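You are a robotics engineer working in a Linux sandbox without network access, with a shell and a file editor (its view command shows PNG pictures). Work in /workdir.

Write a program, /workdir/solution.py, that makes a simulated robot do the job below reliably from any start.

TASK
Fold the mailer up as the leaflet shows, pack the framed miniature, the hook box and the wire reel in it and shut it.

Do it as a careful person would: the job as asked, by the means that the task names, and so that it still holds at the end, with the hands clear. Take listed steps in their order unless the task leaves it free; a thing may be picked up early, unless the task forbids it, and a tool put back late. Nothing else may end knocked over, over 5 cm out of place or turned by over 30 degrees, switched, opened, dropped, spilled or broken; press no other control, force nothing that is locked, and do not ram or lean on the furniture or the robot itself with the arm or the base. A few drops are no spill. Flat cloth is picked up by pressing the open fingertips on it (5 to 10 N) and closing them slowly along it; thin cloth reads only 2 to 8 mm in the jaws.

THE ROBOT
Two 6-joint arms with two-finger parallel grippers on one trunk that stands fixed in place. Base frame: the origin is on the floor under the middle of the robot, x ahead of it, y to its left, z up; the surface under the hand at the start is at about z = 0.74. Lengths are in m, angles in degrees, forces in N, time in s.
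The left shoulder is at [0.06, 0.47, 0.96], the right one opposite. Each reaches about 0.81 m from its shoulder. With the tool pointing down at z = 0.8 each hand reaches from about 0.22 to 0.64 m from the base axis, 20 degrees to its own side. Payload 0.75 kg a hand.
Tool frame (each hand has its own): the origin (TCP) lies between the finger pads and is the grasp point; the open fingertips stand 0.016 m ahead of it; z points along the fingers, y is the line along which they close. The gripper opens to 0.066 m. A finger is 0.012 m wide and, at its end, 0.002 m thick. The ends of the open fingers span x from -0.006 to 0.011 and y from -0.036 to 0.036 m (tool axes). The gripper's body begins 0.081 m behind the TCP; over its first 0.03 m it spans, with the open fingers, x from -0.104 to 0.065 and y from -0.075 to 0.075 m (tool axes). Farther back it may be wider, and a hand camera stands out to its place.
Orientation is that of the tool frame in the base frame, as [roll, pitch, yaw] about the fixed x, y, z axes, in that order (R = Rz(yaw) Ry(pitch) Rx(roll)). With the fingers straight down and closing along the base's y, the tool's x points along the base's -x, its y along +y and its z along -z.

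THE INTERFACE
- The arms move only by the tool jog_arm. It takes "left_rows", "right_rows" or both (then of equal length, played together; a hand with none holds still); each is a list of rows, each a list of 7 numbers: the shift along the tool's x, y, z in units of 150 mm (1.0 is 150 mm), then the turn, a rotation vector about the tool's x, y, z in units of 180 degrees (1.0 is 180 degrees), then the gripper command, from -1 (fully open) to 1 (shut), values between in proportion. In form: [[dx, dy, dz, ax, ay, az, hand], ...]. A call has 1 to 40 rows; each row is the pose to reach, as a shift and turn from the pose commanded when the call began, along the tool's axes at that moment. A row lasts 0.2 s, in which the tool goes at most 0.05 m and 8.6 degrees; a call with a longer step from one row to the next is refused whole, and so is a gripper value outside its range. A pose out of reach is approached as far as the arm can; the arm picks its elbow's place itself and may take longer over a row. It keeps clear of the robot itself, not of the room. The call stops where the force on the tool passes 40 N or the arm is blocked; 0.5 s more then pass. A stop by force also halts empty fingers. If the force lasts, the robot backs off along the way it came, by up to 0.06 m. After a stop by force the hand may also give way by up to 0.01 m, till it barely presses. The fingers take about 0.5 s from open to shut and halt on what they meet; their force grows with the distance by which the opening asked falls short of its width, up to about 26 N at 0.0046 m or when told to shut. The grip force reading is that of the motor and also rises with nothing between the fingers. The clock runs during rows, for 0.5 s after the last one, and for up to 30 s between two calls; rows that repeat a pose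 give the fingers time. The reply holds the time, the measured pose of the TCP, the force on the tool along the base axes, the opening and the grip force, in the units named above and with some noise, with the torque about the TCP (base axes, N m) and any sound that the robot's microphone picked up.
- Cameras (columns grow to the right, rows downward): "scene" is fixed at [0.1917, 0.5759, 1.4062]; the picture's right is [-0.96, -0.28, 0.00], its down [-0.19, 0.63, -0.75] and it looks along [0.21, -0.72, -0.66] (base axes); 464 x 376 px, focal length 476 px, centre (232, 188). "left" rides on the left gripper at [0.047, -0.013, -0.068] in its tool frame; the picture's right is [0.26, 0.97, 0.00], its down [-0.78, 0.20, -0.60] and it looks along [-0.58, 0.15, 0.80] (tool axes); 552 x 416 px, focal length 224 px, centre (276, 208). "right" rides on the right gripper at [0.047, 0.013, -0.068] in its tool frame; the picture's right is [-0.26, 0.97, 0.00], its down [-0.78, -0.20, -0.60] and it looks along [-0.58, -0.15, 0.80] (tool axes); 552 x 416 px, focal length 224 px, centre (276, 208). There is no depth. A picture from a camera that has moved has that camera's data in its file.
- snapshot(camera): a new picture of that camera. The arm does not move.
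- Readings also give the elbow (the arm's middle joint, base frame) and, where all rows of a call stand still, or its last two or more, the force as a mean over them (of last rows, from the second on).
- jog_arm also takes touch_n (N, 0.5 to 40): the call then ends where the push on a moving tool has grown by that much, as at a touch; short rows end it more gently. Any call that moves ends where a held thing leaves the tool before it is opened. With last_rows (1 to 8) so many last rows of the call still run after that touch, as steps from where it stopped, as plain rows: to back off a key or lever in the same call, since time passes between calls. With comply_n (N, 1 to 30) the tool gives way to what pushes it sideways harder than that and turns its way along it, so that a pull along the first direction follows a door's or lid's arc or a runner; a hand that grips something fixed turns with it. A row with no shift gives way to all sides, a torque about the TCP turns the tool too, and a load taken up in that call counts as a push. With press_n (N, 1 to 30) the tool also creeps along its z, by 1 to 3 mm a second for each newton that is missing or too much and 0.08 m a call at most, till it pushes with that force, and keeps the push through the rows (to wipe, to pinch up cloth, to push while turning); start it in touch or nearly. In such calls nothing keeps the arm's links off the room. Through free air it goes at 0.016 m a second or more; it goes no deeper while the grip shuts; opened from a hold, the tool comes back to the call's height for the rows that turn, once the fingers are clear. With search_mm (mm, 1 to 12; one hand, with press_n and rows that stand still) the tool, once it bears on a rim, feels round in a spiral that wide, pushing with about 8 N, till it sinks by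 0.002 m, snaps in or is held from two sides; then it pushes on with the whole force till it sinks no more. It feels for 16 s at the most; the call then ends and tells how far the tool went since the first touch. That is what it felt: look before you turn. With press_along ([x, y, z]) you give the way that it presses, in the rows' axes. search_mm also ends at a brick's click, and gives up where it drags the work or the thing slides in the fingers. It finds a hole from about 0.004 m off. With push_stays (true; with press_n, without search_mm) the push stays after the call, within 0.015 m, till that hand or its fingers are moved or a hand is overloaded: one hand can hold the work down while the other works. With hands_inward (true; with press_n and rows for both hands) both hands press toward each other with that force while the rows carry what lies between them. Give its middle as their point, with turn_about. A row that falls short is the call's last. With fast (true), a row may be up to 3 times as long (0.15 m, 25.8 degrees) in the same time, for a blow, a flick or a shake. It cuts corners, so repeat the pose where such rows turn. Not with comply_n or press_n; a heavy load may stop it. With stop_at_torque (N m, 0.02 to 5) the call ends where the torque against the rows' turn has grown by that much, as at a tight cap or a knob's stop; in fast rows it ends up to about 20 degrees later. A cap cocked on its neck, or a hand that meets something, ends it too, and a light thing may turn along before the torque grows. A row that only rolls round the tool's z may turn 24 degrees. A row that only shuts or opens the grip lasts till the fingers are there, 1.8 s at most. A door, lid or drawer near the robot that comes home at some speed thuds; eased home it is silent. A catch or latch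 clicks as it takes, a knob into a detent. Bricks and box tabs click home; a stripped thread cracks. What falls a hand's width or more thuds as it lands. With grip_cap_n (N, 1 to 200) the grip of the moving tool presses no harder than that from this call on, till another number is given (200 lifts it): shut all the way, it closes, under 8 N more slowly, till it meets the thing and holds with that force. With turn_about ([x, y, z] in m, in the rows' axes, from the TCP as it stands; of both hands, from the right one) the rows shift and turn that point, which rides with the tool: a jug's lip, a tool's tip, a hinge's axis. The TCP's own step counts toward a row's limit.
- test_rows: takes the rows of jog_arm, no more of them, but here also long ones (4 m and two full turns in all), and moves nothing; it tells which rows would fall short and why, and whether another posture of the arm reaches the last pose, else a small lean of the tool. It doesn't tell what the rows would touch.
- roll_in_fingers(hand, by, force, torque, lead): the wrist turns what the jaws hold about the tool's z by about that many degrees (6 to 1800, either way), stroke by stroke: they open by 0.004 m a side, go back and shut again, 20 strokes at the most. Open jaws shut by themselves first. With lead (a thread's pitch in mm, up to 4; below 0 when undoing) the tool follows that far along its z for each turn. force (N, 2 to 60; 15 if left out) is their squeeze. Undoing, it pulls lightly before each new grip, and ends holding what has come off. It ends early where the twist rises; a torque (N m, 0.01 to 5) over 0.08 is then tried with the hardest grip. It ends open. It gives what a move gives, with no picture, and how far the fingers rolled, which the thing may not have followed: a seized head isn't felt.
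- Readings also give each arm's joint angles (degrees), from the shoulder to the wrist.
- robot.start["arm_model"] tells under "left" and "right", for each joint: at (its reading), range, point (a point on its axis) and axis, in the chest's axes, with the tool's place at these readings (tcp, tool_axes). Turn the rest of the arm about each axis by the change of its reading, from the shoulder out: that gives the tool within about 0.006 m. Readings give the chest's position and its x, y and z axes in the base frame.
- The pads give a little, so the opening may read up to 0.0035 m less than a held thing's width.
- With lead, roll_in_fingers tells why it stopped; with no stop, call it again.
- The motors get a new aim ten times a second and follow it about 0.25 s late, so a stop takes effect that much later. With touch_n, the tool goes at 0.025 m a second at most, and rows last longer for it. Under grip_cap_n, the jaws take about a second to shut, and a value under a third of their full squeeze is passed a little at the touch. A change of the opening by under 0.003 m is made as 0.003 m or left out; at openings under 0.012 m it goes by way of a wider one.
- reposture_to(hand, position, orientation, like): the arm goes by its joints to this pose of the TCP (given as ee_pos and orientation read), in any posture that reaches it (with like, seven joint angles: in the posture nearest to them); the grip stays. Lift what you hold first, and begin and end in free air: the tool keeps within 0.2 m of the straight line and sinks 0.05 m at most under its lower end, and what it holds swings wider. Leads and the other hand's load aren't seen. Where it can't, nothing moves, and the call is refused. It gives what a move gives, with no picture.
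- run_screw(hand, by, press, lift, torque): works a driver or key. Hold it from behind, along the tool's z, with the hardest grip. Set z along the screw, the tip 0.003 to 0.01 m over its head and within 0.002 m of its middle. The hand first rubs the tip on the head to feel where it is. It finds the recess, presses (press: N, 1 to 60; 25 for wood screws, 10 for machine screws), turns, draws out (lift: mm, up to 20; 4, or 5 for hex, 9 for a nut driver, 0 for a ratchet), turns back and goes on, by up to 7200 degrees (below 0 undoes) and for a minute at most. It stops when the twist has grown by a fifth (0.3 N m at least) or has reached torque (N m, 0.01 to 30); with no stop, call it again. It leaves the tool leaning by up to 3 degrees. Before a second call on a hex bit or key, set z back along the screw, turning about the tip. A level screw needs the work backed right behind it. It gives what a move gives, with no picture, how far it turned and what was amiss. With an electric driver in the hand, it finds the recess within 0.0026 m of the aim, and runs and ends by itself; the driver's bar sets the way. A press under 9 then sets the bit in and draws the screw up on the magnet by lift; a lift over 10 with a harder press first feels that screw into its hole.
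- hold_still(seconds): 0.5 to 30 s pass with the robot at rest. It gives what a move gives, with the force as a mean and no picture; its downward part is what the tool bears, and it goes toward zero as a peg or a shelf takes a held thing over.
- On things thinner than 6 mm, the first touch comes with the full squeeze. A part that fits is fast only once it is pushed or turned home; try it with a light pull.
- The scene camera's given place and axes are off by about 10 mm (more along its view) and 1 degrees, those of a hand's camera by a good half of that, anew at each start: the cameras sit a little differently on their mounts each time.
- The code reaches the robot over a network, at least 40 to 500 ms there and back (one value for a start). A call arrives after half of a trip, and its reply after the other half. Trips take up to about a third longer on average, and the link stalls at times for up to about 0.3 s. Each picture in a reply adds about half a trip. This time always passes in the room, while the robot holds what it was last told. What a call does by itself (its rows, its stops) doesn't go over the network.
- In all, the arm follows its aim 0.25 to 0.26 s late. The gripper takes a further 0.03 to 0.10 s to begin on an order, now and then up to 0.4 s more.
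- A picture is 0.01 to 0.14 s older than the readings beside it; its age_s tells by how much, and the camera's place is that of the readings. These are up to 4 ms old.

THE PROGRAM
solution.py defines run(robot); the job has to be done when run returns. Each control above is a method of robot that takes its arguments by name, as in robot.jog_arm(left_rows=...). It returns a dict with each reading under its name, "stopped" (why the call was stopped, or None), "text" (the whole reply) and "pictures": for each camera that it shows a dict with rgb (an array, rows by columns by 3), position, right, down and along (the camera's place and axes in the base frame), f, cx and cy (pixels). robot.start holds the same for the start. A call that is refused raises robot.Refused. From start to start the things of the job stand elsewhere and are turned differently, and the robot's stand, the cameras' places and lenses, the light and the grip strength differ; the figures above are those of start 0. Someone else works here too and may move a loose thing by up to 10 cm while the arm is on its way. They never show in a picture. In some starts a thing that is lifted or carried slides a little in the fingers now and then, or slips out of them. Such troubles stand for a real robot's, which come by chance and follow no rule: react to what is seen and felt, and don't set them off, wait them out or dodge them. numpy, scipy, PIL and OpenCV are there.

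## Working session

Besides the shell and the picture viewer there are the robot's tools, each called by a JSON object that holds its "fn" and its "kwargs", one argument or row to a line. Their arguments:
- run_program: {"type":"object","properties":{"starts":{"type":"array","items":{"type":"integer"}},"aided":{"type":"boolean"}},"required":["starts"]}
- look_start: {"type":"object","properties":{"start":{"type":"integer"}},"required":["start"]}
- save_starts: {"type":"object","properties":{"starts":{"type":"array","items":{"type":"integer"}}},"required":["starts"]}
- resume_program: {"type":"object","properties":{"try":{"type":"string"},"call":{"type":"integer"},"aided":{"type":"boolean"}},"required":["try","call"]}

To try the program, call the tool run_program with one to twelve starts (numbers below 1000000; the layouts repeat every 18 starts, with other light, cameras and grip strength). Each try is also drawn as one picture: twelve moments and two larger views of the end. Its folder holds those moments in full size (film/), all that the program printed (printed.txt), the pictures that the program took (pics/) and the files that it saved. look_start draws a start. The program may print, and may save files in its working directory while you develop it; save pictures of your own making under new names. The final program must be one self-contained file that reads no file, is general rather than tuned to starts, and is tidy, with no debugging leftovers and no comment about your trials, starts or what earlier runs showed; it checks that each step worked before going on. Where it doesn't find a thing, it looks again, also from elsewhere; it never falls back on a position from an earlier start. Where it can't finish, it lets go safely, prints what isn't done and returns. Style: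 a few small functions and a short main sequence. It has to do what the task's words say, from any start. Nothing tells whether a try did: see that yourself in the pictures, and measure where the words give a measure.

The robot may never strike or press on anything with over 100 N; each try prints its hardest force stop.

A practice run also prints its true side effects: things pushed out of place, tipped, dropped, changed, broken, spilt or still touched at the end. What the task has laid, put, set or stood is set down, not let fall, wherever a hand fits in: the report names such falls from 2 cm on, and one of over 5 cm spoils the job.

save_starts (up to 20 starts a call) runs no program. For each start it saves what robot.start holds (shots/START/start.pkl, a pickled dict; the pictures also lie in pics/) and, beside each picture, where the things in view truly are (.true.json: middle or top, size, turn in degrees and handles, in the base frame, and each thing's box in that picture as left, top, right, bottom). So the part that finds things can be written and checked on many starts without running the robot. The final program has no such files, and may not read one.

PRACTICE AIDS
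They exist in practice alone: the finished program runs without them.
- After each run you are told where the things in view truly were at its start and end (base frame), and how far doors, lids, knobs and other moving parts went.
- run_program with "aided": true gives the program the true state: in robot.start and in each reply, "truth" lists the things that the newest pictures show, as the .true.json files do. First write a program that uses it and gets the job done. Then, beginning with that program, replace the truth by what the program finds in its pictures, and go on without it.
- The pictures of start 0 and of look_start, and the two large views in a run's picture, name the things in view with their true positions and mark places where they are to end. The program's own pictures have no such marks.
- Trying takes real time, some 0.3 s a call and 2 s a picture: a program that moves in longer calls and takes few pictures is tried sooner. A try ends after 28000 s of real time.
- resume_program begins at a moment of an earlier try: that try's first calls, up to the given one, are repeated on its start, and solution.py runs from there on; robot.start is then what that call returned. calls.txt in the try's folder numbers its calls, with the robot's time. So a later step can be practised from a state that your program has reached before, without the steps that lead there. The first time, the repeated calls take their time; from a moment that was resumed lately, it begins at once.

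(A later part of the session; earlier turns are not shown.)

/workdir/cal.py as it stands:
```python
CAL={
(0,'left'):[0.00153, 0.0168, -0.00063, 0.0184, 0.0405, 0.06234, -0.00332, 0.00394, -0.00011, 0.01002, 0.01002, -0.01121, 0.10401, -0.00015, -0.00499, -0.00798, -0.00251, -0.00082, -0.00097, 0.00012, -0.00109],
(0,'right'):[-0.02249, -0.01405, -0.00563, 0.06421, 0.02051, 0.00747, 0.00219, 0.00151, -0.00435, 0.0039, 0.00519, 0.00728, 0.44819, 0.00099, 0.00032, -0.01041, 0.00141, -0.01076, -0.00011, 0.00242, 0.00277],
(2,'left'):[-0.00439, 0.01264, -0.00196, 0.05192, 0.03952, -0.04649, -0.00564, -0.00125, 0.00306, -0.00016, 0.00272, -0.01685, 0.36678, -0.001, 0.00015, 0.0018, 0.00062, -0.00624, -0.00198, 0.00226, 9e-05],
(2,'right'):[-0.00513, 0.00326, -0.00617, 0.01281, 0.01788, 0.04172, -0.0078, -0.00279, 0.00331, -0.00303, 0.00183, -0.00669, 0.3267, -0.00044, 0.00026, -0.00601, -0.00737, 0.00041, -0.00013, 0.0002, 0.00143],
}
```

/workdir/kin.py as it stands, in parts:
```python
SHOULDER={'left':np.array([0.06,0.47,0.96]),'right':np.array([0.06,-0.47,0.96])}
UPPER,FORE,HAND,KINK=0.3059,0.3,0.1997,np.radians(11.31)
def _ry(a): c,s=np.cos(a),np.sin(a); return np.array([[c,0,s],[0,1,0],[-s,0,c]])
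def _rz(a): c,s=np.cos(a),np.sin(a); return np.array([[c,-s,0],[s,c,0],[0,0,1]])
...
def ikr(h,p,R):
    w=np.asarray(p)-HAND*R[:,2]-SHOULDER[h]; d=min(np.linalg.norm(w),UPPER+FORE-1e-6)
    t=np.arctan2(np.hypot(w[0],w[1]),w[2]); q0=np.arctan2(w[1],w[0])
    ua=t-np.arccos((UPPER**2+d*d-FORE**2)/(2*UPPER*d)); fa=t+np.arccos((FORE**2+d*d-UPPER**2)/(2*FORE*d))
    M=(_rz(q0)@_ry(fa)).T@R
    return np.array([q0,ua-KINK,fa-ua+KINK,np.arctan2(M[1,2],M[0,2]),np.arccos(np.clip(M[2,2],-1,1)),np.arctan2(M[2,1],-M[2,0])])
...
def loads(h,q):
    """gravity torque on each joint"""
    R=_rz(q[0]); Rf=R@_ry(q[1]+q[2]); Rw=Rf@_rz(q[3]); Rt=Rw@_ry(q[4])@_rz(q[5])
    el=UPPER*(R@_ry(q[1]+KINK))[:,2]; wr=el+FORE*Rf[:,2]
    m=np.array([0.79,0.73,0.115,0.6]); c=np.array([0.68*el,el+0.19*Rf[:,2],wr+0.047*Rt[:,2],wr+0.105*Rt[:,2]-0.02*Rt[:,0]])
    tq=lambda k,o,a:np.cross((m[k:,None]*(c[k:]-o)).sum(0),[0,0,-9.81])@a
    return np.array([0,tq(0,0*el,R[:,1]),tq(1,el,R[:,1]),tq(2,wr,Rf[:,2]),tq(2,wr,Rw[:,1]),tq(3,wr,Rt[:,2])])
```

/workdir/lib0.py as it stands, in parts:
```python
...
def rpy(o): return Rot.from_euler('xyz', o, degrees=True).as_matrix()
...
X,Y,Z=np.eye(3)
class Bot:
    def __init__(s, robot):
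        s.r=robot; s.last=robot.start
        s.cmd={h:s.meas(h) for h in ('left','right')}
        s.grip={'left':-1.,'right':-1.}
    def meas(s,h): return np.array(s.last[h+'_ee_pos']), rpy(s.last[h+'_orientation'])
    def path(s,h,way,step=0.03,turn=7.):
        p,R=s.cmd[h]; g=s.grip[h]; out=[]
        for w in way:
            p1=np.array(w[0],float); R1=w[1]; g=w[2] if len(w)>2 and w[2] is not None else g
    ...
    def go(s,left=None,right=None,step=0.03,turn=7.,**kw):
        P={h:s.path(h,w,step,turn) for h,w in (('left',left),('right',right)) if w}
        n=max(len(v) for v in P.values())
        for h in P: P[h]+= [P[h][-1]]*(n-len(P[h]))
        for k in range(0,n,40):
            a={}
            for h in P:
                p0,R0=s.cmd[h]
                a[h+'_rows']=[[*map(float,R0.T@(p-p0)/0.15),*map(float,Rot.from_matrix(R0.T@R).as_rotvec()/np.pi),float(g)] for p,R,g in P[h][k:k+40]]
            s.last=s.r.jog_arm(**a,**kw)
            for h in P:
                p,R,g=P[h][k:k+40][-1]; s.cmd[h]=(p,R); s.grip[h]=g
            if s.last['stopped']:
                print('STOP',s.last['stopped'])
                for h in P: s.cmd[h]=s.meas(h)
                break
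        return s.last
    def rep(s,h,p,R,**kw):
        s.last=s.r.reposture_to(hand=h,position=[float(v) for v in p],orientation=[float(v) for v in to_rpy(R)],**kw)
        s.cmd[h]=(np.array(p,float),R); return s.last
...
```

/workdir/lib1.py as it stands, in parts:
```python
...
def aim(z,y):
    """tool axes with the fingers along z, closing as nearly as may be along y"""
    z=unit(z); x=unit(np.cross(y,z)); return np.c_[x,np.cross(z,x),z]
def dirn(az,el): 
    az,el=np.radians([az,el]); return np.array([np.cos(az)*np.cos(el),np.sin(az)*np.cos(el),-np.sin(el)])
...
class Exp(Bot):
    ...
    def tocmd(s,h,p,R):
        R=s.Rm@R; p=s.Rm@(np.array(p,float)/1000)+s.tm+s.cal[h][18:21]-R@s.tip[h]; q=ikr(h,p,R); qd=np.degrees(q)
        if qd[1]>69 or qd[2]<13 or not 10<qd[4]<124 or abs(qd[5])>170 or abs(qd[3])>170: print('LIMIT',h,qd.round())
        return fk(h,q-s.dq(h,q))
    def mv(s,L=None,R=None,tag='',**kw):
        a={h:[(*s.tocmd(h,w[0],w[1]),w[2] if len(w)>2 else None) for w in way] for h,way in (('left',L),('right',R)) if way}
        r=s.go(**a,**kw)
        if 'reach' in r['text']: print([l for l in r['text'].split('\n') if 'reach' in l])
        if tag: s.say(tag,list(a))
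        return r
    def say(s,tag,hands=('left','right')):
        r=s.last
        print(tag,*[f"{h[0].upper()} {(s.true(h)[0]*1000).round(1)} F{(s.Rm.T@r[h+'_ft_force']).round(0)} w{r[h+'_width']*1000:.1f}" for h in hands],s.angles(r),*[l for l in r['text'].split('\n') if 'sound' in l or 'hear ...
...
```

{"fn": "run_program", "kwargs": {
  "starts": [2],
  "aided": true
}}

```text
start 2: the program ran to its end; ended at 49 s after 41 calls; force stops 1, the hardest at 40 N; side effects: none; picture: runs/009_start2/film.png
truly, at the start (base frame, m): mailer middle [0.348, -0.009, 0.741], turned -86.0 degrees; framed miniature middle [0.528, 0.241, 0.748], turned 60.0 degrees; mailer inside top [0.352, -0.008, 0.743], turned -86.0 degrees; hook box middle [0.414, -0.351, 0.748], turned -44.0 degrees; wire reel middle [0.52, -0.318, 0.748], turned -110.0 degrees; mailer right inner wall middle [0.363, -0.212, 0.741], turned to 0.0 degrees (shut 90.0, open 0.0); mailer right wall top middle [0.36, -0.178, 0.741], turned to 0.0 degrees (shut 90.0, open 0.0); mailer right outer wall middle [0.358, -0.143, 0.741], turned to -0.0 degrees (shut 90.0, open 0.0); mailer right back ear middle [0.441, -0.126, 0.741], turned to 0.0 degrees (shut 90.0, open 0.0); mailer right front ear middle [0.273, -0.138, 0.741], turned to -0.0 degrees (shut 90.0, open 0.0); mailer left outer wall middle [0.339, 0.126, 0.741], turned to -0.0 degrees (shut 90.0, open 0.0); mailer left back ear middle [0.423, 0.121, 0.741], turned to 0.0 degrees (shut 90.0, open 0.0); mailer right lid wing middle [0.525, -0.112, 0.741], turned to 0.0 degrees (shut 90.0, open 0.0); mailer left wall top middle [0.336, 0.161, 0.741], turned to 0.0 degrees (shut 90.0, open 0.0); mailer back wall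 middle [0.434, -0.003, 0.741], turned to -0.0 degrees (shut 90.0, open 0.0); mailer left front ear middle [0.255, 0.109, 0.741], turned to -0.0 degrees (shut 90.0, open 0.0)
truly, at the end (base frame, m): mailer middle [0.354, -0.007, 0.742], turned -88.0 degrees; framed miniature middle [0.528, 0.241, 0.748], turned 60.0 degrees; mailer inside top [0.358, -0.007, 0.743], turned -88.0 degrees; mailer right lid wing middle [0.528, -0.116, 0.742], turned to -0.1 degrees (shut 90.0, open 0.0); mailer left lid wing middle [0.519, 0.114, 0.743], turned to 2.6 degrees (shut 90.0, open 0.0); mailer left back ear middle [0.434, 0.119, 0.745], turned to 7.6 degrees (shut 90.0, open 0.0); mailer right back ear middle [0.443, -0.128, 0.745], turned to 7.4 degrees (shut 90.0, open 0.0); mailer lid middle [0.524, -0.001, 0.742], turned to -0.0 degrees (shut 90.0, open 0.0); mailer tuck flap middle [0.604, 0.002, 0.742], turned to -0.0 degrees (shut 90.0, open 0.0); mailer back wall middle [0.44, -0.004, 0.742], turned to -0.0 degrees (shut 90.0, open 0.0); mailer left outer wall middle [0.349, 0.128, 0.742], turned to 0.1 degrees (shut 90.0, open 0.0); mailer right outer wall middle [0.359, -0.142, 0.742], turned to -0.0 degrees (shut 90.0, open 0.0); mailer left wall top middle [0.348, 0.162, 0.742], turned to -0.0 degrees (shut 90.0, open 0.0); mailer right wall top middle [0.361, -0.177, 0.742], turned to -0.0 degrees (shut 90.0, open 0.0); mailer leaflet middle [0.751, -0.107, 0.873], turned -96.0 degrees; mailer left inner wall middle [0.347, 0.197, 0.742], turned to -0.0 degrees (shut 90.0, open 0.0)
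truly, parts that move: mailer right inner wall turns from 90 (shut) to 0 (open) degrees: 0 at the start, 0 to 0 on the way, -0 at the end; mailer right wall top turns from 90 (shut) to 0 (open) degrees: 0 at the start, 0 to 0 on the way, -0 at the end; mailer right outer wall turns from 90 (shut) to 0 (open) degrees: -0 at the start, -0.1 to 0.1 on the way, -0 at the end; mailer right back ear turns from 90 (shut) to 0 (open) degrees: 0 at the start, 0 to 25.3 on the way, 7.4 at the end; mailer right front ear turns from 90 (shut) to 0 (open) degrees: -0 at the start, -0 to 4 on the way, 0.9 at the end; mailer left outer wall turns from 90 (shut) to 0 (open) degrees: -0 at the start, -0 to 0.1 on the way, 0.1 at the end; mailer left back ear turns from 90 (shut) to 0 (open) degrees: 0 at the start, 0 to 23.8 on the way, 7.6 at the end; mailer right lid wing turns from 90 (shut) to 0 (open) degrees: 0 at the start, -0.7 to 0.4 on the way, -0.1 at the end
.  2. -3.] w66.0 fearL=1 fearR=1 M[-2, -1, 2] 1 t0
down L [ 77.7 154.   -0.7] F[-6.  7.  8.] w66.0 R [  77.6 -154.1    1.5] F[-6. -3.  4.] w65.3  M[-2, -1, 2] 1 t0
push L [ 79.8 148.7  -0.4] F[-6. 10.  8.] w66.0 R [  83.8 -152.6    1.8] F[-3. -6.  7.] w65.8  M[-2, -4, 1] 0 t0
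a0,2 L [ 79.6 148.8  -0.3] F[-5.  9.  4.] w66.0 R [  84.2 -152.4    1.9] F[-0. -7.  5.] w65.8  M[-2, -4, 2] 0 t0
a0,5 L [ 79.7 149.5  -0.2] F[-3.  6.  2.] w66.0 R [  83.3 -151.6    1.7] F[ 2. -5.  3.] w65.8  M[-2, -3, 2] 0 t0
a10,5 L [ 78.4 150.9  -0.1] F[ 0.  3. -1.] w66.0 R [  79.8 -150.3    2.1] F[ 4. -4. -4.] w66.0  M[-3, -2, 1] 0 t0
a20,5 L [ 76.8 152.5   1.1] F[ 1.  4. -4.] w66.0 R [  79.8 -148.3    7.5] F[ 4. -3. -4.] w66.0 bearL=1 bearR=5 M[-4, -1, 2] 1 t0
a40,4 L [ 79.4 150.5   9.9] F[ 0.  6. -3.] w66.0 R [  81.  -147.    17.8] F[ 2. -5. -3.] w66.0 bearL=12 bearR=17 M[-2, -1, 1] 0 t0
a60,3 L [ 84.6 146.4  19.6] F[-1. 11.  0.] w66.0 R [  82.8 -145.4   23.7] F[ -2. -11.   1.] w66.0 bearL=24 bearR=25 M[1, -1, 2] 0 t0
   snap ('scene',) bearL=24 bearR=25 M[2, -1, 2] 0 t0
rel L [ 74.7 153.3  34.1] F[ 3. -4. -1.] w66.0 R [  73.8 -151.2   36. ] F[ 3.  1. -4.] w66.0 bearL=8 bearR=7 M[1, -1, 2] 0 t0
down L [180.7 150.9   0.4] F[-7.  6.  8.] w66.0 R [ 180.3 -154.3    1.3] F[-8. -5.  4.] w66.0 bearL=8 bearR=7 M[1, -1, 2] 0 t0
push L [183.1 144.8   0.2] F[-5.  5.  6.] w66.0 R [ 182.2 -152.3    1.3] F[-8. -4.  3.] w66.0 bearL=8 bearR=7 M[1, -2, 2] -1 t0
a0,2 L [182.9 143.3   0.5] F[-1.  3.  3.] w66.0 R [ 182.7 -151.8    1.4] F[-5. -4.  4.] w66.0 bearL=8 bearR=7 M[1, -3, 2] -1 t0
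a0,5 L [182.7 143.6   0.6] F[0. 2. 2.] w65.8 R [ 182.5 -151.9    1.4] F[-3. -4.  2.] w66.0 bearL=8 bearR=7 M[1, -3, 2] -1 t0
a10,5 L [179.8 145.4   0.9] F[ 2.  0. -1.] w66.0 R [ 177.4 -149.7    1.7] F[-3. -3.  0.] w66.0 bearL=8 bearR=7 M[-3, 0, 2] -2 t0
a20,5 L [177.  146.2   3.2] F[ 2.  1. -4.] w66.0 R [ 175.2 -149.1    3.4] F[-1. -4. -2.] w66.0 bearL=8 wingL=1 bearR=7 M[-5, 1, 2] -1 t0
a40,4 L [180.1 145.7  13.4] F[ 0.  4. -3.] w66.0 R [ 177.7 -149.2   12.1] F[-0. -4. -3.] w66.0 bearL=8 wingL=2 bearR=7 M[-2, 1, 6] -2 t2
a60,3 L [187.2 137.3  28.8] F[-0.  3. -2.] w66.0 R [ 184.4 -143.3   25.8] F[-0. -3. -2.] w66.0 bearL=8 wingL=3 bearR=7 wingR=-1 M[6, 2, 2] -2 t0
   snap ('scene',) bearL=8 wingL=3 bearR=7 M[6, 2, 2] -2 t0
rel L [175.9 147.5  35.2] F[ 6. -4. -3.] w66.0 R [ 174.  -150.    33.8] F[ 8.  3. -2.] w66.0 bearL=8 wingL=3 bearR=7 M[6, 2, 2] -2 t0
   snap ('scene',) bearL=8 wingL=3 bearR=7 M[6, 2, 2] -2 t0
```

```bash
cd /workdir; head -n 18 runs/009_start2/printed.txt | cut -c1-200; python3 - <<'EOF'
s=open('lib0.py').read()
s=s.replace("            if s.last['stopped']:\n","            LOG.append(({h:s.cmd[h] for h in s.cmd},{k:v for k,v in s.last.items() if k!='pictures'}))\n            if s.last['stopped']:\n").replace("class Bot:","LOG=[]\nclass Bot:")
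open('lib0.py','w').write(s)
EOF
cat > e5.py <<'EOF'
def run(robot):
    b=Exp(robot,2,(0.348,-0.009,4.0))
    rng=np.random.default_rng(0)
    S={'left':aim(dirn(-90,65),Y),'right':aim(dirn(90,65),Y)}
    b.mv(L=[((0,180,100),S['left'],1)],R=[((0,-180,100),S['right'],1)])
    # free moves, small and large
    for i in range(24):
        sc=[30,8,3][i%3]
        d=rng.normal(0,1,3)*sc if i%3==0 else d+rng.normal(0,1,3)*sc
        d[2]=max(d[2],-50)
        b.mv(L=[(d+(0,180,100),S['left'])],R=[(d*[1,-1,1]+(0,-180,100),S['right'])])
    n=len(LOG)
    b.mv(L=[((60,280,20),S['left'])],R=[((60,-260,20),S['right'])])
    for d in [(0,0,-5),(0,0,-12),(0,0,-18),(8,0,-18),(-8,0,-18),(0,8,-18),(0,-8,-18),(0,0,-12),(0,0,-5),(0,0,10)]:
        d=np.array(d); b.mv(L=[(d+(60,280,0),S['left'])],R=[(d*[1,-1,1]+(60,-260,0),S['right'])])
    pickle.dump(LOG,open('log.pkl','wb'))
EOF
cat lib0.py kin.py model.py cal.py lib1.py e5.py > solution.py
```

```text
   snap ('scene',)  M[0, 0, 1] 0 t0
down L [-78.3 151.1  -0.4] F[-1.  5. 10.] w65.8 R [ -77.3 -153.3    0.5] F[ -5. -12.  19.] w65.8  M[0, 0, 1] 0 t0
STOP stopped in row 1 (right hand): the force on the tool passed its limit at 40 N (the readings are from after the stop); the commanded pose is now the measured one
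push L [-76.7 147.   -0.1] F[ 1. -1.  3.] w65.8 R [ -73.3 -151.3    0.6] F[3. 1. 2.] w65.8  M[3, -1, 2] 1 t0
a0,2 L [-76.4 147.   -0.2] F[-4. 13. 13.] w66.0 R [ -73.4 -151.     0.5] F[ -2. -13.  14.] w66.0  M[3, -1, 2] 1 t0
a0,5 L [-76.5 147.1  -0.1] F[-1.  9.  4.] w66.0 R [ -73.3 -151.     0.5] F[ -0. -11.   9.] w66.0  M[3, -1, 2] 1 t0
a10,5 L [-77.8 149.3  -0.1] F[0. 5. 2.] w66.0 R [ -79.1 -148.7    0.9] F[ 0. -6. -0.] w66.0  M[-1, 0, 2] 0 t0
a20,5 L [-79.7 150.1   1.8] F[ 1.  5. -2.] w66.0 R [ -80.6 -147.9    3.9] F[ 1. -5. -4.] w66.0 fearL=2 fearR=4 M[-3, 1, 1] 0 t0
a40,4 L [-82.3 137.6  15.6] F[ 1.  1. -3.] w66.0 R [ -85.9 -135.8   17. ] F[-1. -1. -4.] w66.0 fearL=1 fearR=1 M[-2, -1, 2] 1 t0
a60,3 L [-82.9 127.8  21.8] F[ 0.  0. -3.] w66.0 R [ -85.9 -125.5   24.2] F[-0. -1. -3.] w66.0 fearL=1 fearR=1 M[-2, -1, 2] 1 t0
   snap ('scene',) fearL=1 fearR=1 M[-2, -1, 2] 1 t0
rel L [-81.4 153.6  34.7] F[ 1. -4. -1.] w66.0 R [ -83.3 -151.    35.8] F[ 3.  2. -3.] w66.0 fearL=1 fearR=1 M[-2, -1, 2] 1 t0
down L [ 77.7 154.   -0.7] F[-6.  7.  8.] w66.0 R [  77.6 -154.1    1.5] F[-6. -3.  4.] w65.3  M[-2, -1, 2] 1 t0
push L [ 79.8 148.7  -0.4] F[-6. 10.  8.] w66.0 R [  83.8 -152.6    1.8] F[-3. -6.  7.] w65.8  M[-2, -4, 1] 0 t0
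a0,2 L [ 79.6 148.8  -0.3] F[-5.  9.  4.] w66.0 R [  84.2 -152.4    1.9] F[-0. -7.  5.] w65.8  M[-2, -4, 2] 0 t0
a0,5 L [ 79.7 149.5  -0.2] F[-3.  6.  2.] w66.0 R [  83.3 -151.6    1.7] F[ 2. -5.  3.] w65.8  M[-2, -3, 2] 0 t0
a10,5 L [ 78.4 150.9  -0.1] F[ 0.  3. -1.] w66.0 R [  79.8 -150.3    2.1] F[ 4. -4. -4.] w66.0  M[-3, -2, 1] 0 t0
a20,5 L [ 76.8 152.5   1.1] F[ 1.  4. -4.] w66.0 R [  79.8 -148.3    7.5] F[ 4. -3. -4.] w66.0 bearL=1 bearR=5 M[-4, -1, 2] 1 t0
```

{"fn": "run_program", "kwargs": {
  "starts": [2]
}}

```text
start 2: the program ran to its end; ended at 45 s after 36 calls; force stops 3, the hardest at 47 N; side effects: none; picture: runs/010_start2/film.png
truly, at the start (base frame, m): mailer middle [0.348, -0.009, 0.741], turned -86.0 degrees; framed miniature middle [0.528, 0.241, 0.748], turned 60.0 degrees; mailer inside top [0.352, -0.008, 0.743], turned -86.0 degrees; hook box middle [0.414, -0.351, 0.748], turned -44.0 degrees; wire reel middle [0.52, -0.318, 0.748], turned -110.0 degrees; mailer right inner wall middle [0.363, -0.212, 0.741], turned to 0.0 degrees (shut 90.0, open 0.0); mailer right wall top middle [0.36, -0.178, 0.741], turned to 0.0 degrees (shut 90.0, open 0.0); mailer right outer wall middle [0.358, -0.143, 0.741], turned to -0.0 degrees (shut 90.0, open 0.0); mailer right back ear middle [0.441, -0.126, 0.741], turned to 0.0 degrees (shut 90.0, open 0.0); mailer right front ear middle [0.273, -0.138, 0.741], turned to -0.0 degrees (shut 90.0, open 0.0); mailer left outer wall middle [0.339, 0.126, 0.741], turned to -0.0 degrees (shut 90.0, open 0.0); mailer left back ear middle [0.423, 0.121, 0.741], turned to 0.0 degrees (shut 90.0, open 0.0); mailer right lid wing middle [0.525, -0.112, 0.741], turned to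 0.0 degrees (shut 90.0, open 0.0); mailer left wall top middle [0.336, 0.161, 0.741], turned to 0.0 degrees (shut 90.0, open 0.0); mailer back wall middle [0.434, -0.003, 0.741], turned to -0.0 degrees (shut 90.0, open 0.0); mailer left front ear middle [0.255, 0.109, 0.741], turned to -0.0 degrees (shut 90.0, open 0.0)
truly, at the end (base frame, m): mailer middle [0.348, -0.009, 0.741], turned -86.0 degrees; framed miniature middle [0.528, 0.241, 0.748], turned 60.0 degrees; mailer inside top [0.352, -0.008, 0.743], turned -86.0 degrees; hook box middle [0.414, -0.351, 0.748], turned -44.0 degrees; wire reel middle [0.52, -0.318, 0.748], turned -110.0 degrees; mailer right inner wall middle [0.363, -0.212, 0.741], turned to 0.0 degrees (shut 90.0, open 0.0); mailer left inner wall middle [0.334, 0.195, 0.741], turned to 0.0 degrees (shut 90.0, open 0.0); mailer right wall top middle [0.36, -0.178, 0.741], turned to 0.0 degrees (shut 90.0, open 0.0); mailer left wall top middle [0.336, 0.161, 0.741], turned to 0.0 degrees (shut 90.0, open 0.0); mailer right back ear middle [0.441, -0.126, 0.741], turned to 0.0 degrees (shut 90.0, open 0.0); mailer right outer wall middle [0.358, -0.143, 0.741], turned to -0.0 degrees (shut 90.0, open 0.0); mailer left back ear middle [0.423, 0.121, 0.741], turned to 0.0 degrees (shut 90.0, open 0.0); mailer left outer wall middle [0.339, 0.126, 0.741], turned to -0.0 degrees (shut 90.0, open 0.0); mailer right lid wing middle [0.525, -0.112, 0.741], turned to 0.0 degrees (shut 90.0, open 0.0); mailer left lid wing middle [0.509, 0.118, 0.741], turned to 0.0 degrees (shut 90.0, open 0.0); mailer right front ear middle [0.273, -0.138, 0.741], turned to -0.0 degrees (shut 90.0, open 0.0)
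truly, parts that move: mailer right inner wall turns from 90 (shut) to 0 (open) degrees: 0 at the start, 0 to 0 on the way, 0 at the end; mailer right wall top turns from 90 (shut) to 0 (open) degrees: 0 at the start, 0 to 0 on the way, 0 at the end; mailer right outer wall turns from 90 (shut) to 0 (open) degrees: -0 at the start, -0 to -0 on the way, -0 at the end; mailer right back ear turns from 90 (shut) to 0 (open) degrees: 0 at the start, 0 to 0 on the way, 0 at the end; mailer right front ear turns from 90 (shut) to 0 (open) degrees: -0 at the start, -0 to -0 on the way, -0 at the end; mailer left outer wall turns from 90 (shut) to 0 (open) degrees: -0 at the start, -0 to -0 on the way, -0 at the end; mailer left back ear turns from 90 (shut) to 0 (open) degrees: 0 at the start, 0 to 0 on the way, 0 at the end; mailer right lid wing turns from 90 (shut) to 0 (open) degrees: 0 at the start, 0 to 0 on the way, 0 at the end
STOP stopped in row 1 (left hand): the force on the tool passed its limit at 46 N (the readings are from after the stop); the commanded pose is now the measured one
STOP stopped in row 1 (right hand): the force on the tool passed its limit at 47 N (the readings are from after the stop); the commanded pose is now the measured one
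STOP stopped in row 1 (left hand): the force on the tool passed its limit at 46 N (the readings are from after the stop); the commanded pose is now the measured one
```

```bash
cd /workdir; cat >> kin.py <<'EOF'
def jacobian(h,q,at):
    R=_rz(q[0]); Rf=R@_ry(q[1]+q[2]); Rw=Rf@_rz(q[3]); Rt=Rw@_ry(q[4])
    el=SHOULDER[h]+UPPER*(R@_ry(q[1]+KINK))[:,2]; wr=el+FORE*Rf[:,2]
    return np.array([np.r_[np.cross(a,at-o),a] for a,o in ((Z,SHOULDER[h]),(R[:,1],SHOULDER[h]),(R[:,1],el),(Rf[:,2],wr),(Rw[:,1],wr),(Rt[:,2],wr))]).T
EOF
cat > /tmp/r.py <<'EOF'
exec(open('lib0.py').read()); exec(open('kin.py').read())
L=pickle.load(open('runs/010_start2/log.pkl','rb'))
for h in ('left','right'):
    A=[];B=[];Q=[];G=[]
    for cmd,r in L:
        if r['stopped']: break
        p=np.array(r[h+'_ee_pos']); q=ikr(h,p,rpy(r[h+'_orientation'])); qc=ikr(h,*cmd[h])
        tau=jacobian(h,q,p).T@np.r_[r[h+'_ft_force'],r[h+'_ft_torque']]
        A.append(q-qc);B.append(tau);Q.append(qc);G.append(loads(h,q))
    A,B,Q=map(np.array,(A,B,Q)); print(h,len(A))
    for j in range(6):
        k=np.polyfit(B[:,j],A[:,j],1); print(j,'K %.1f off(deg) %.2f res %.3f'%(1/k[0],np.degrees(k[1]),np.degrees(np.std(A[:,j]-np.polyval(k,B[:,j])))),'tau free: %.2f..%.2f'%(B[1:25,j].min(),B[1:25,j].max()),'lag %.2f..%.2f'%tuple(np.degrees([A[1:25,j].min(),A[1:25,j].max()])))
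    if h=='left':
        for i in range(1,13): print(np.degrees(Q[i]-Q[i-1]).round(2),np.degrees(A[i]).round(2),B[i].round(2))
EOF
python3 /tmp/r.py
```

```text
left 28
0 K 203.1 off(deg) -0.03 res 0.197 tau free: -0.70..0.62 lag -0.44..0.42
1 K 229.2 off(deg) -0.26 res 0.398 tau free: -0.52..1.90 lag -0.87..0.42
2 K 146.9 off(deg) 0.16 res 0.212 tau free: -1.26..1.79 lag -0.44..0.89
3 K 1079.7 off(deg) -0.60 res 0.407 tau free: -0.14..0.28 lag -1.10..0.10
4 K 417.0 off(deg) 0.14 res 0.360 tau free: -0.78..0.75 lag -0.38..0.56
5 K 25.0 off(deg) 0.45 res 0.393 tau free: -0.10..0.14 lag -0.51..1.05
[-0.08 -1.69 -2.31  2.96  3.34 -3.73] [ 0.02  0.42  0.75 -0.93 -0.16  1.05] [0.1  1.28 1.02 0.21 0.08 0.03]
[-0.44  0.18 -0.97  0.62  0.51 -1.13] [ 0.25  0.14  0.71 -0.62 -0.17  0.7 ] [0.41 0.81 0.77 0.28 0.01 0.05]
[ 0.77  0.42 -0.11 -0.38  0.04  1.09] [-0.29 -0.27  0.65 -0.47 -0.17  0.12] [-0.35  0.46  0.79  0.02  0.33 -0.04]
[-7.15 -1.1   6.4  -2.21 -7.35 -3.06] [ 0.02  0.26 -0.2  -0.5   0.1   1.05] [ 0.    0.5  -0.91 -0.01 -0.53  0.09]
[-2.73 -0.1   2.85 -1.86 -3.36 -0.1 ] [ 0.27  0.31 -0.44 -0.59  0.51  1.  ] [ 0.36  0.39 -1.09  0.1  -0.65  0.14]
[-0.5   0.13  0.07 -0.04 -0.36 -0.36] [ 0.35  0.15 -0.43 -0.36  0.56  0.65] [ 0.19 -0.03 -0.89  0.06 -0.43  0.13]
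[15.63  1.26 -3.53 -1.13  8.22 14.45] [-0.11 -0.6   0.46 -0.89  0.42  0.27] [-0.7   0.01  1.   -0.11  0.64 -0.1 ]
[ 0.35  1.35 -2.83  1.14  1.36 -1.12] [-0.3  -0.65  0.58 -0.76  0.19  0.55] [-0.26  0.17  1.33  0.18  0.64  0.02]
[ 0.3   0.6  -0.36 -0.22 -0.07  0.53] [-0.32 -0.65  0.53 -1.07  0.08  0.51] [-0.06 -0.33  0.45  0.04  0.37 -0.03]
[-11.13  -3.5    2.77   2.66  -3.95 -12.5 ] [-0.06  0.2  -0.02 -0.36 -0.18  0.49] [ 0.49  0.31 -1.26 -0.07 -0.78  0.  ]
[-1.23 -0.46  1.02 -0.12 -0.96 -0.86] [ 0.39  0.24 -0.   -0.84  0.04  0.95] [ 0.62  0.23 -1.02 -0.03 -0.63 -0.03]
[ 0.29 -0.06 -0.2   0.13  0.33  0.08] [ 0.06  0.25  0.26 -1.03 -0.24  0.85] [ 0.16  0.77  0.18 -0.01 -0.18 -0.07]
right 28
0 K 168.9 off(deg) -0.05 res 0.209 tau free: -0.59..0.85 lag -0.48..0.24
1 K 213.6 off(deg) 0.03 res 0.451 tau free: -0.80..1.58 lag -0.54..0.77
2 K 160.5 off(deg) -0.01 res 0.148 tau free: -1.61..1.79 lag -0.67..0.70
3 K -91.0 off(deg) 0.05 res 0.278 tau free: -0.29..0.18 lag -0.38..0.65
4 K 316.4 off(deg) 0.07 res 0.287 tau free: -0.97..0.88 lag -0.27..0.35
5 K 58.7 off(deg) -0.17 res 0.266 tau free: -0.10..0.08 lag -0.75..0.27
```

```bash
cd /workdir; cat > e5.py <<'EOF'
def run(robot):
    b=Exp(robot,2,(0.348,-0.009,4.0))
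    for k,(el,az) in enumerate(((65,90),(50,60))):
        S={'left':aim(dirn(-az,el),Y),'right':aim(dirn(az,el),Y)}
        for h,s in (('left',1),('right',-1)):
            b.rep(h,*b.tocmd(h,(0,s*270-60*k*s,100),S[h])); b.say('rep',[h])
        b.mv(L=[((0,270-60*k,100),S['left'],1)],R=[((0,-270+60*k,100),S['right'],1)],tag='same')
        c=np.array([70,275,0]) if k==0 else np.array([-90,200,0])
        b.mv(L=[(c+(0,0,15),S['left'])],R=[(c*[1,-1,1]+(0,0,15),S['right'])])
        for d in [(0,0,-5),(0,0,-10),(0,0,-15),(12,0,-13),(-12,0,-13),(0,8,-13),(0,-6,-13),(0,0,-12),(0,0,-5),(0,0,10)]:
            d=np.array(d); b.mv(L=[(d+c,S['left'])],R=[((d+c)*[1,-1,1],S['right'])],step=0.003)
            b.last=robot.hold_still(seconds=1); LOG[-1]=(LOG[-1][0],{k:v for k,v in b.last.items() if k!='pictures'},LOG[-1][1])
            if k==0: b.say(str(d))
    pickle.dump(LOG,open('log.pkl','wb'))
EOF
cat lib0.py kin.py model.py cal.py lib1.py e5.py > solution.py
```

```text
(no output)
```

{"fn": "run_program", "kwargs": {
  "starts": [2],
  "aided": true
}}

```text
start 2: the program ran to its end; ended at 90 s after 48 calls; force stops 4, the hardest at 44 N; side effects: none; picture: runs/011_start2/film.png
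truly, at the start (base frame, m): mailer middle [0.348, -0.009, 0.741], turned -86.0 degrees; framed miniature middle [0.528, 0.241, 0.748], turned 60.0 degrees; mailer inside top [0.352, -0.008, 0.743], turned -86.0 degrees; hook box middle [0.414, -0.351, 0.748], turned -44.0 degrees; wire reel middle [0.52, -0.318, 0.748], turned -110.0 degrees; mailer right inner wall middle [0.363, -0.212, 0.741], turned to 0.0 degrees (shut 90.0, open 0.0); mailer right wall top middle [0.36, -0.178, 0.741], turned to 0.0 degrees (shut 90.0, open 0.0); mailer right outer wall middle [0.358, -0.143, 0.741], turned to -0.0 degrees (shut 90.0, open 0.0); mailer right back ear middle [0.441, -0.126, 0.741], turned to 0.0 degrees (shut 90.0, open 0.0); mailer right front ear middle [0.273, -0.138, 0.741], turned to -0.0 degrees (shut 90.0, open 0.0); mailer left outer wall middle [0.339, 0.126, 0.741], turned to -0.0 degrees (shut 90.0, open 0.0); mailer left back ear middle [0.423, 0.121, 0.741], turned to 0.0 degrees (shut 90.0, open 0.0); mailer right lid wing middle [0.525, -0.112, 0.741], turned to 0.0 degrees (shut 90.0, open 0.0); mailer left wall top middle [0.336, 0.161, 0.741], turned to 0.0 degrees (shut 90.0, open 0.0); mailer back wall middle [0.434, -0.003, 0.741], turned to -0.0 degrees (shut 90.0, open 0.0); mailer left front ear middle [0.255, 0.109, 0.741], turned to -0.0 degrees (shut 90.0, open 0.0)
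truly, at the end (base frame, m): mailer middle [0.348, -0.009, 0.741], turned -86.0 degrees; framed miniature middle [0.528, 0.241, 0.748], turned 60.0 degrees; mailer inside top [0.352, -0.008, 0.743], turned -86.0 degrees; hook box middle [0.414, -0.351, 0.748], turned -44.0 degrees; wire reel middle [0.52, -0.318, 0.748], turned -110.0 degrees; mailer right inner wall middle [0.363, -0.212, 0.741], turned to 0.0 degrees (shut 90.0, open 0.0); mailer left inner wall middle [0.334, 0.195, 0.741], turned to 0.0 degrees (shut 90.0, open 0.0); mailer right wall top middle [0.36, -0.178, 0.741], turned to 0.0 degrees (shut 90.0, open 0.0); mailer left wall top middle [0.336, 0.161, 0.741], turned to 0.0 degrees (shut 90.0, open 0.0); mailer right front ear middle [0.273, -0.138, 0.741], turned to -0.0 degrees (shut 90.0, open 0.0); mailer right outer wall middle [0.358, -0.143, 0.741], turned to -0.0 degrees (shut 90.0, open 0.0); mailer left front ear middle [0.255, 0.109, 0.741], turned to -0.0 degrees (shut 90.0, open 0.0); mailer left outer wall middle [0.339, 0.126, 0.741], turned to -0.0 degrees (shut 90.0, open 0.0); mailer left back ear middle [0.423, 0.121, 0.741], turned to 0.0 degrees (shut 90.0, open 0.0); mailer right back ear middle [0.441, -0.126, 0.741], turned to 0.0 degrees (shut 90.0, open 0.0); mailer front wall middle [0.263, -0.015, 0.741], turned to 0.0 degrees (shut 90.0, open 0.0)
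truly, parts that move: mailer right inner wall turns from 90 (shut) to 0 (open) degrees: 0 at the start, 0 to 0 on the way, 0 at the end; mailer right wall top turns from 90 (shut) to 0 (open) degrees: 0 at the start, 0 to 0 on the way, 0 at the end; mailer right outer wall turns from 90 (shut) to 0 (open) degrees: -0 at the start, -0 to -0 on the way, -0 at the end; mailer right back ear turns from 90 (shut) to 0 (open) degrees: 0 at the start, 0 to 0 on the way, 0 at the end; mailer right front ear turns from 90 (shut) to 0 (open) degrees: -0 at the start, -0 to -0 on the way, -0 at the end; mailer left outer wall turns from 90 (shut) to 0 (open) degrees: -0 at the start, -0 to -0 on the way, -0 at the end; mailer left back ear turns from 90 (shut) to 0 (open) degrees: 0 at the start, 0 to 0 on the way, 0 at the end; mailer right lid wing turns from 90 (shut) to 0 (open) degrees: 0 at the start, 0 to 0 on the way, 0 at the end
; the commanded pose is now the measured one
[ 12   0 -13] L [ 65.4 274.1  -0.5] F[-2.  2.  6.] w0.0 R [  62.9 -273.4    0.8] F[-0. -0.  4.] w0.0  M[0, 0, 1] 0 t0
[-12   0 -13] L [ 66.1 274.   -1.3] F[-5.  8. 26.] w0.0 R [  63.7 -273.7   -0.2] F[-5. -6. 23.] w0.0  M[0, 0, 1] 0 t0
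[  0   8 -13] L [ 66.4 274.5  -1.7] F[-14.   6.  26.] w0.0 R [  63.8 -273.8   -0.4] F[-19.  -4.  29.] w0.0  M[0, 0, 1] 0 t0
STOP stopped in row 5 (left hand): the force on the tool passed its limit at 40 N (the readings are from after the stop); the commanded pose is now the measured one
[  0  -6 -13] L [ 65.7 273.8  -0.7] F[-1.  1.  6.] w0.0 R [  63.2 -273.1    0.7] F[-2. -1.  5.] w0.0  M[0, 0, 1] 0 t0
[  0   0 -12] L [ 66.8 273.3  -1.5] F[-15.  11.  29.] w0.0 R [  64.5 -273.4   -0.4] F[-20. -10.  31.] w0.0  M[0, 0, 1] 0 t0
[ 0  0 -5] L [ 66.4 273.5  -1. ] F[-11.   6.  16.] w0.0 R [  64.2 -273.3   -0. ] F[-14.  -5.  18.] w0.0  M[0, 0, 1] 0 t0
[ 0  0 10] L [ 66.5 275.4   4. ] F[ 1. -1. -3.] w0.0 R [  64.4 -274.4    1.8] F[-2. -0. -2.] w0.0  M[0, 0, 1] 0 t0
rep L [ -0.3 212.6  92. ] F[ 3. -2. -2.] w0.0  M[0, 0, 1] 0 t0
rep R [  -0.3 -212.6   91.7] F[ 5.  0. -2.] w0.0  M[0, 0, 1] 0 t0
same L [ -0.7 213.1  92. ] F[ 3. -1. -2.] w0.0 R [  -0.7 -212.7   91.5] F[ 4.  2. -2.] w0.0  M[0, 0, 1] 0 t0
LIMIT left [-57.  21. 152. 178.  33. 127.]
["left hand out of reach, approached as far as the arm can: row 4 (row 4: the arm would meet the robot's body; short by 0.011 m and 0.0 degrees)"]
LIMIT left [-57.  27. 151. 178.  38. 127.]
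["left hand out of reach, approached as far as the arm can: row 2 (row 2: the arm would meet the robot's body; short by 0.005 m and 0.0 degrees)"]
LIMIT left [-57.  28. 151. 179.  39. 127.]
["left hand out of reach, approached as far as the arm can: row 2 (row 2: the arm would meet the robot's body; short by 0.005 m and 0.0 degrees)"]
LIMIT left [-57.  30. 151. 179.  40. 127.]
["left hand out of reach, approached as far as the arm can: row 2 (row 2: the arm would meet the robot's body; short by 0.005 m and 0.0 degrees)"]
LIMIT left [ -55.   29.  150. -178.   38.  127.]
LIMIT left [-61.  29. 152. 176.  41. 127.]
["left hand out of reach, approached as far as the arm can: row 7 (row 7: the arm would meet the robot's body; short by 0.006 m and 0.0 degrees)"]
LIMIT left [-56.  29. 152. 180.  41. 127.]
LIMIT left [-58.  29. 150. 178.  39. 127.]
LIMIT left [-57.  29. 151. 179.  39. 127.]
LIMIT left [-57.  27. 151. 178.  38. 127.]
LIMIT left [-57.  22. 152. 178.  34. 127.]
```

```bash
cd /workdir; cat > /tmp/r.py <<'EOF'
exec(open('lib0.py').read()); exec(open('kin.py').read())
L=pickle.load(open('runs/011_start2/log.pkl','rb'))
for h in ('left','right'):
    A=[];B=[];Q=[];G=[]
    for cmd,r,*_ in L:
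        if r['stopped']: break
        p=np.array(r[h+'_ee_pos']); q=ikr(h,p,rpy(r[h+'_orientation'])); qc=ikr(h,*cmd[h])
        tau=jacobian(h,q,p).T@np.r_[r[h+'_ft_force'],r[h+'_ft_torque']]
        A.append(q-qc);B.append(tau);Q.append(qc);G.append(loads(h,q))
    A,B,Q=map(np.array,(A,B,Q)); print(h,len(A))
    for j in range(6):
        k=np.polyfit(B[:,j],A[:,j],1); print(j,'K %.1f off(deg) %.2f res %.3f'%(1/k[0],np.degrees(k[1]),np.degrees(np.std(A[:,j]-np.polyval(k,B[:,j])))),'tau %.2f..%.2f'%(B[:,j].min(),B[:,j].max()))
    if h=='right':
        for i in range(0,12): print(np.degrees(A[i]).round(2),B[i].round(2))
EOF
python3 /tmp/r.py
```

```text
left 24
0 K 69.9 off(deg) 3.63 res 4.061 tau -1.17..1.17
1 K -56.1 off(deg) -7.92 res 5.470 tau -8.18..1.00
2 K 195.1 off(deg) -0.05 res 0.995 tau -1.18..2.85
3 K 0.2 off(deg) -164.60 res 165.200 tau -0.14..0.41
4 K 15.0 off(deg) -8.12 res 6.394 tau -0.55..3.05
5 K -1.9 off(deg) -2.47 res 2.500 tau -0.14..0.07
right 24
0 K 114.8 off(deg) -1.70 res 1.849 tau -1.49..1.33
1 K -135.6 off(deg) -4.59 res 3.104 tau -7.97..1.14
2 K 122.6 off(deg) -0.58 res 1.409 tau -1.34..3.40
3 K -13.9 off(deg) -5.58 res 6.081 tau -0.48..0.23
4 K 30.8 off(deg) -4.57 res 4.166 tau -0.29..4.39
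5 K -1.0 off(deg) 5.31 res 4.699 tau -0.07..0.14
[ 0.1   0.41 -0.01  0.03  0.09 -0.28] [ 0.07 -0.74 -0.87  0.23 -0.18  0.02]
[ 0.23  0.14  1.24 -0.04 -0.13  0.  ] [ 0.43  0.04  1.32 -0.13  0.85  0.01]
[-0.17 -1.04  1.01 -0.1   1.23 -0.12] [-0.6  -7.17  1.6  -0.21  3.02  0.03]
[-0.34 -1.77  1.14 -0.22  2.12  0.06] [-0.4  -0.98  0.5  -0.12  0.51  0.04]
[-0.06 -2.59  0.94 -0.67  2.61  0.65] [ 0.15 -0.2   0.2   0.12  0.26  0.07]
[ 0.08 -2.86  2.56 -0.49  2.96 -0.21] [-0.08 -1.49 -0.59  0.14  0.24 -0.01]
[-0.36 -1.58 -0.16  0.52  0.93 -0.13] [-1.49 -7.64 -1.34  0.2   1.7   0.05]
[ 0.91 -2.04  1.04  0.69  1.25 -0.41] [ 1.33 -7.42  3.1   0.1   4.39  0.14]
[-0.96 -2.4   1.52  0.04  2.18 -0.94] [-0.07 -1.58  0.12  0.02  0.53  0.02]
[-0.05 -1.87  0.84 -0.26  1.81 -0.04] [-0.44 -7.97  3.4  -0.48  4.28  0.06]
[ 0.01 -0.86  0.65  0.19  1.25 -0.5 ] [ 0.44 -4.27  2.67 -0.23  2.92  0.01]
[ 0.24  0.97  0.37  0.26 -0.33 -0.53] [ 0.12  1.14  1.   -0.2   0.14 -0.02]
```

```bash
cd /workdir; head -n 10 runs/011_start2/printed.txt | cut -c1-170; cat > /tmp/r.py <<'EOF'
exec(open('lib0.py').read()); exec(open('kin.py').read())
L=pickle.load(open('runs/011_start2/log.pkl','rb'))
D=[]
for h in ('left','right'):
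  for i,(cmd,*rs) in enumerate(L[:12]):
    if rs[-1]['stopped']: continue
    for r in rs[::-1]:
        p=np.array(r[h+'_ee_pos']); q=ikr(h,p,rpy(r[h+'_orientation'])); qc=ikr(h,*cmd[h])
        tau=jacobian(h,q,p).T@np.r_[r[h+'_ft_force'],r[h+'_ft_torque']]
        D.append(np.r_[q-qc,tau])
        if h=='left': print(i,np.degrees(q-qc).round(2),tau.round(2),((p-cmd[h][0])*1000).round(1))
D=np.array(D)
for j in range(6):
    k=np.polyfit(D[:,j],D[:,6+j],1); print(j,k,np.std(D[:,6+j]-np.polyval(k,D[:,j])))
EOF
python3 /tmp/r.py
```

```text
rep L [ -4.4 270.8  92.7] F[ 2. -3. -1.] w66.0  M[0, 0, 1] 0 t0
rep R [  -1.6 -269.5   98.2] F[1. 1. 3.] w66.0  M[0, 0, 1] 0 t0
same L [ -3.6 271.2  92.9] F[ 3. -1. -2.] w0.0 R [  -1.4 -269.5   97.6] F[1. 1. 2.] w0.0  M[0, 0, 1] 0 t0
[ 0  0 -5] L [ 63.7 276.3  -1.7] F[-14.  11.  25.] w0.0 R [  62.5 -275.5   -0.2] F[-14.  -7.  26.] w0.0  M[0, 0, 1] 0 t0
STOP stopped in row 2 (left hand): the force on the tool passed its limit at 41 N (the readings are from after the stop); the commanded pose is now the measured one
[  0   0 -10] L [ 65.2 274.1   0.2] F[-1.  0.  2.] w0.0 R [  61.6 -275.3    0.2] F[-3. -2.  4.] w0.0  M[0, 0, 1] 0 t0
STOP stopped in row 6 (right hand): the force on the tool passed its limit at 42 N (the readings are from after the stop); the commanded pose is now the measured one
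[  0   0 -15] L [ 65.1 274.5  -0.6] F[-2.  3.  6.] w0.0 R [  63.5 -272.8    1.7] F[-1.  0.  1.] w0.0  M[0, 0, 1] 0 t0
STOP stopped in row 7 (left hand): the force on the tool passed its limit at 44 N (the readings are from after the stop); the commanded pose is now the measured one
[ 12   0 -13] L [ 65.4 274.1  -0.5] F[-2.  2.  6.] w0.0 R [  62.9 -273.4    0.8] F[-0. -0.  4.] w0.0  M[0, 0, 1] 0 t0
0 [-0.17  1.03  0.28 -0.02 -0.21  0.22] [ 0.3   0.52 -0.69  0.   -0.55  0.03] [-3.4  0.8 -7.3]
1 [ 0.02  0.25  0.82 -0.02  0.28  0.25] [-0.45 -0.24  0.62  0.    0.52 -0.04] [-7.5  1.8 -4.5]
2 [ 0.15 -0.83  0.85  0.24  0.96 -0.09] [ 0.05 -5.92  2.48  0.31  2.61 -0.01] [-6.   0.7  3.1]
2 [ 0.17 -0.8   0.79  0.37  1.08 -0.01] [ 0.48 -6.15  2.84  0.39  2.6  -0.05] [-6.   0.7  3.1]
6 [ 0.7  -1.54 -0.25 -0.41  0.75  0.12] [ 1.45 -7.71 -0.84 -0.04  1.5  -0.01] [ 7.8 -0.  11.8]
6 [ 0.68 -1.55 -0.22 -0.48  0.69  0.09] [ 1.17 -8.18 -1.18 -0.14  1.62 -0.  ] [ 7.8 -0.  11.8]
7 [-1.03 -1.9   0.7  -0.71  0.65  0.05] [-1.27 -6.39  1.39 -0.13  2.82 -0.11] [-3.1 -8.7 11.4]
7 [-1.02 -1.88  0.65 -0.62  0.71  0.07] [-1.17 -6.62  2.   -0.05  3.05 -0.14] [-3.  -8.7 11.4]
9 [ 0.12 -1.91  1.05 -0.73  1.07  1.15] [ 0.26 -7.31  2.81  0.48  3.03  0.01] [-3.2 -1.7 10.6]
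9 [ 0.13 -1.87  1.   -0.71  1.08  1.14] [ 0.28 -7.15  2.85  0.41  2.97 -0.05] [-3.  -1.7 10.5]
10 [-0.03 -0.79  0.8  -1.26  0.39  1.32] [-0.03 -4.17  1.17  0.16  1.7   0.04] [-3.4 -1.4  3.7]
10 [-0.03 -0.79  0.77 -1.17  0.45  1.32] [-0.46 -3.68  2.35  0.23  2.1  -0.05] [-3.4 -1.5  3.8]
11 [-0.32  0.77  0.32 -0.32 -0.67  0.48] [-0.09  1.12  0.3   0.11 -0.19  0.05] [-3.6  0.2 -6.4]
11 [-0.32  0.73  0.31 -0.27 -0.67  0.32] [-0.06  1.    0.27  0.07 -0.16  0.  ] [-3.4  0.2 -6.1]
0 [79.5563  0.0244] 0.35560434221123205
1 [179.9429  -1.9792] 1.0598586244400374
2 [168.4531  -0.4901] 0.7722073791027685
3 [-1.6219  0.0363] 0.22681372496712218
4 [114.8328   0.6939] 0.5920826692233077
5 [-1.3618  0.012 ] 0.05907857839024934
```

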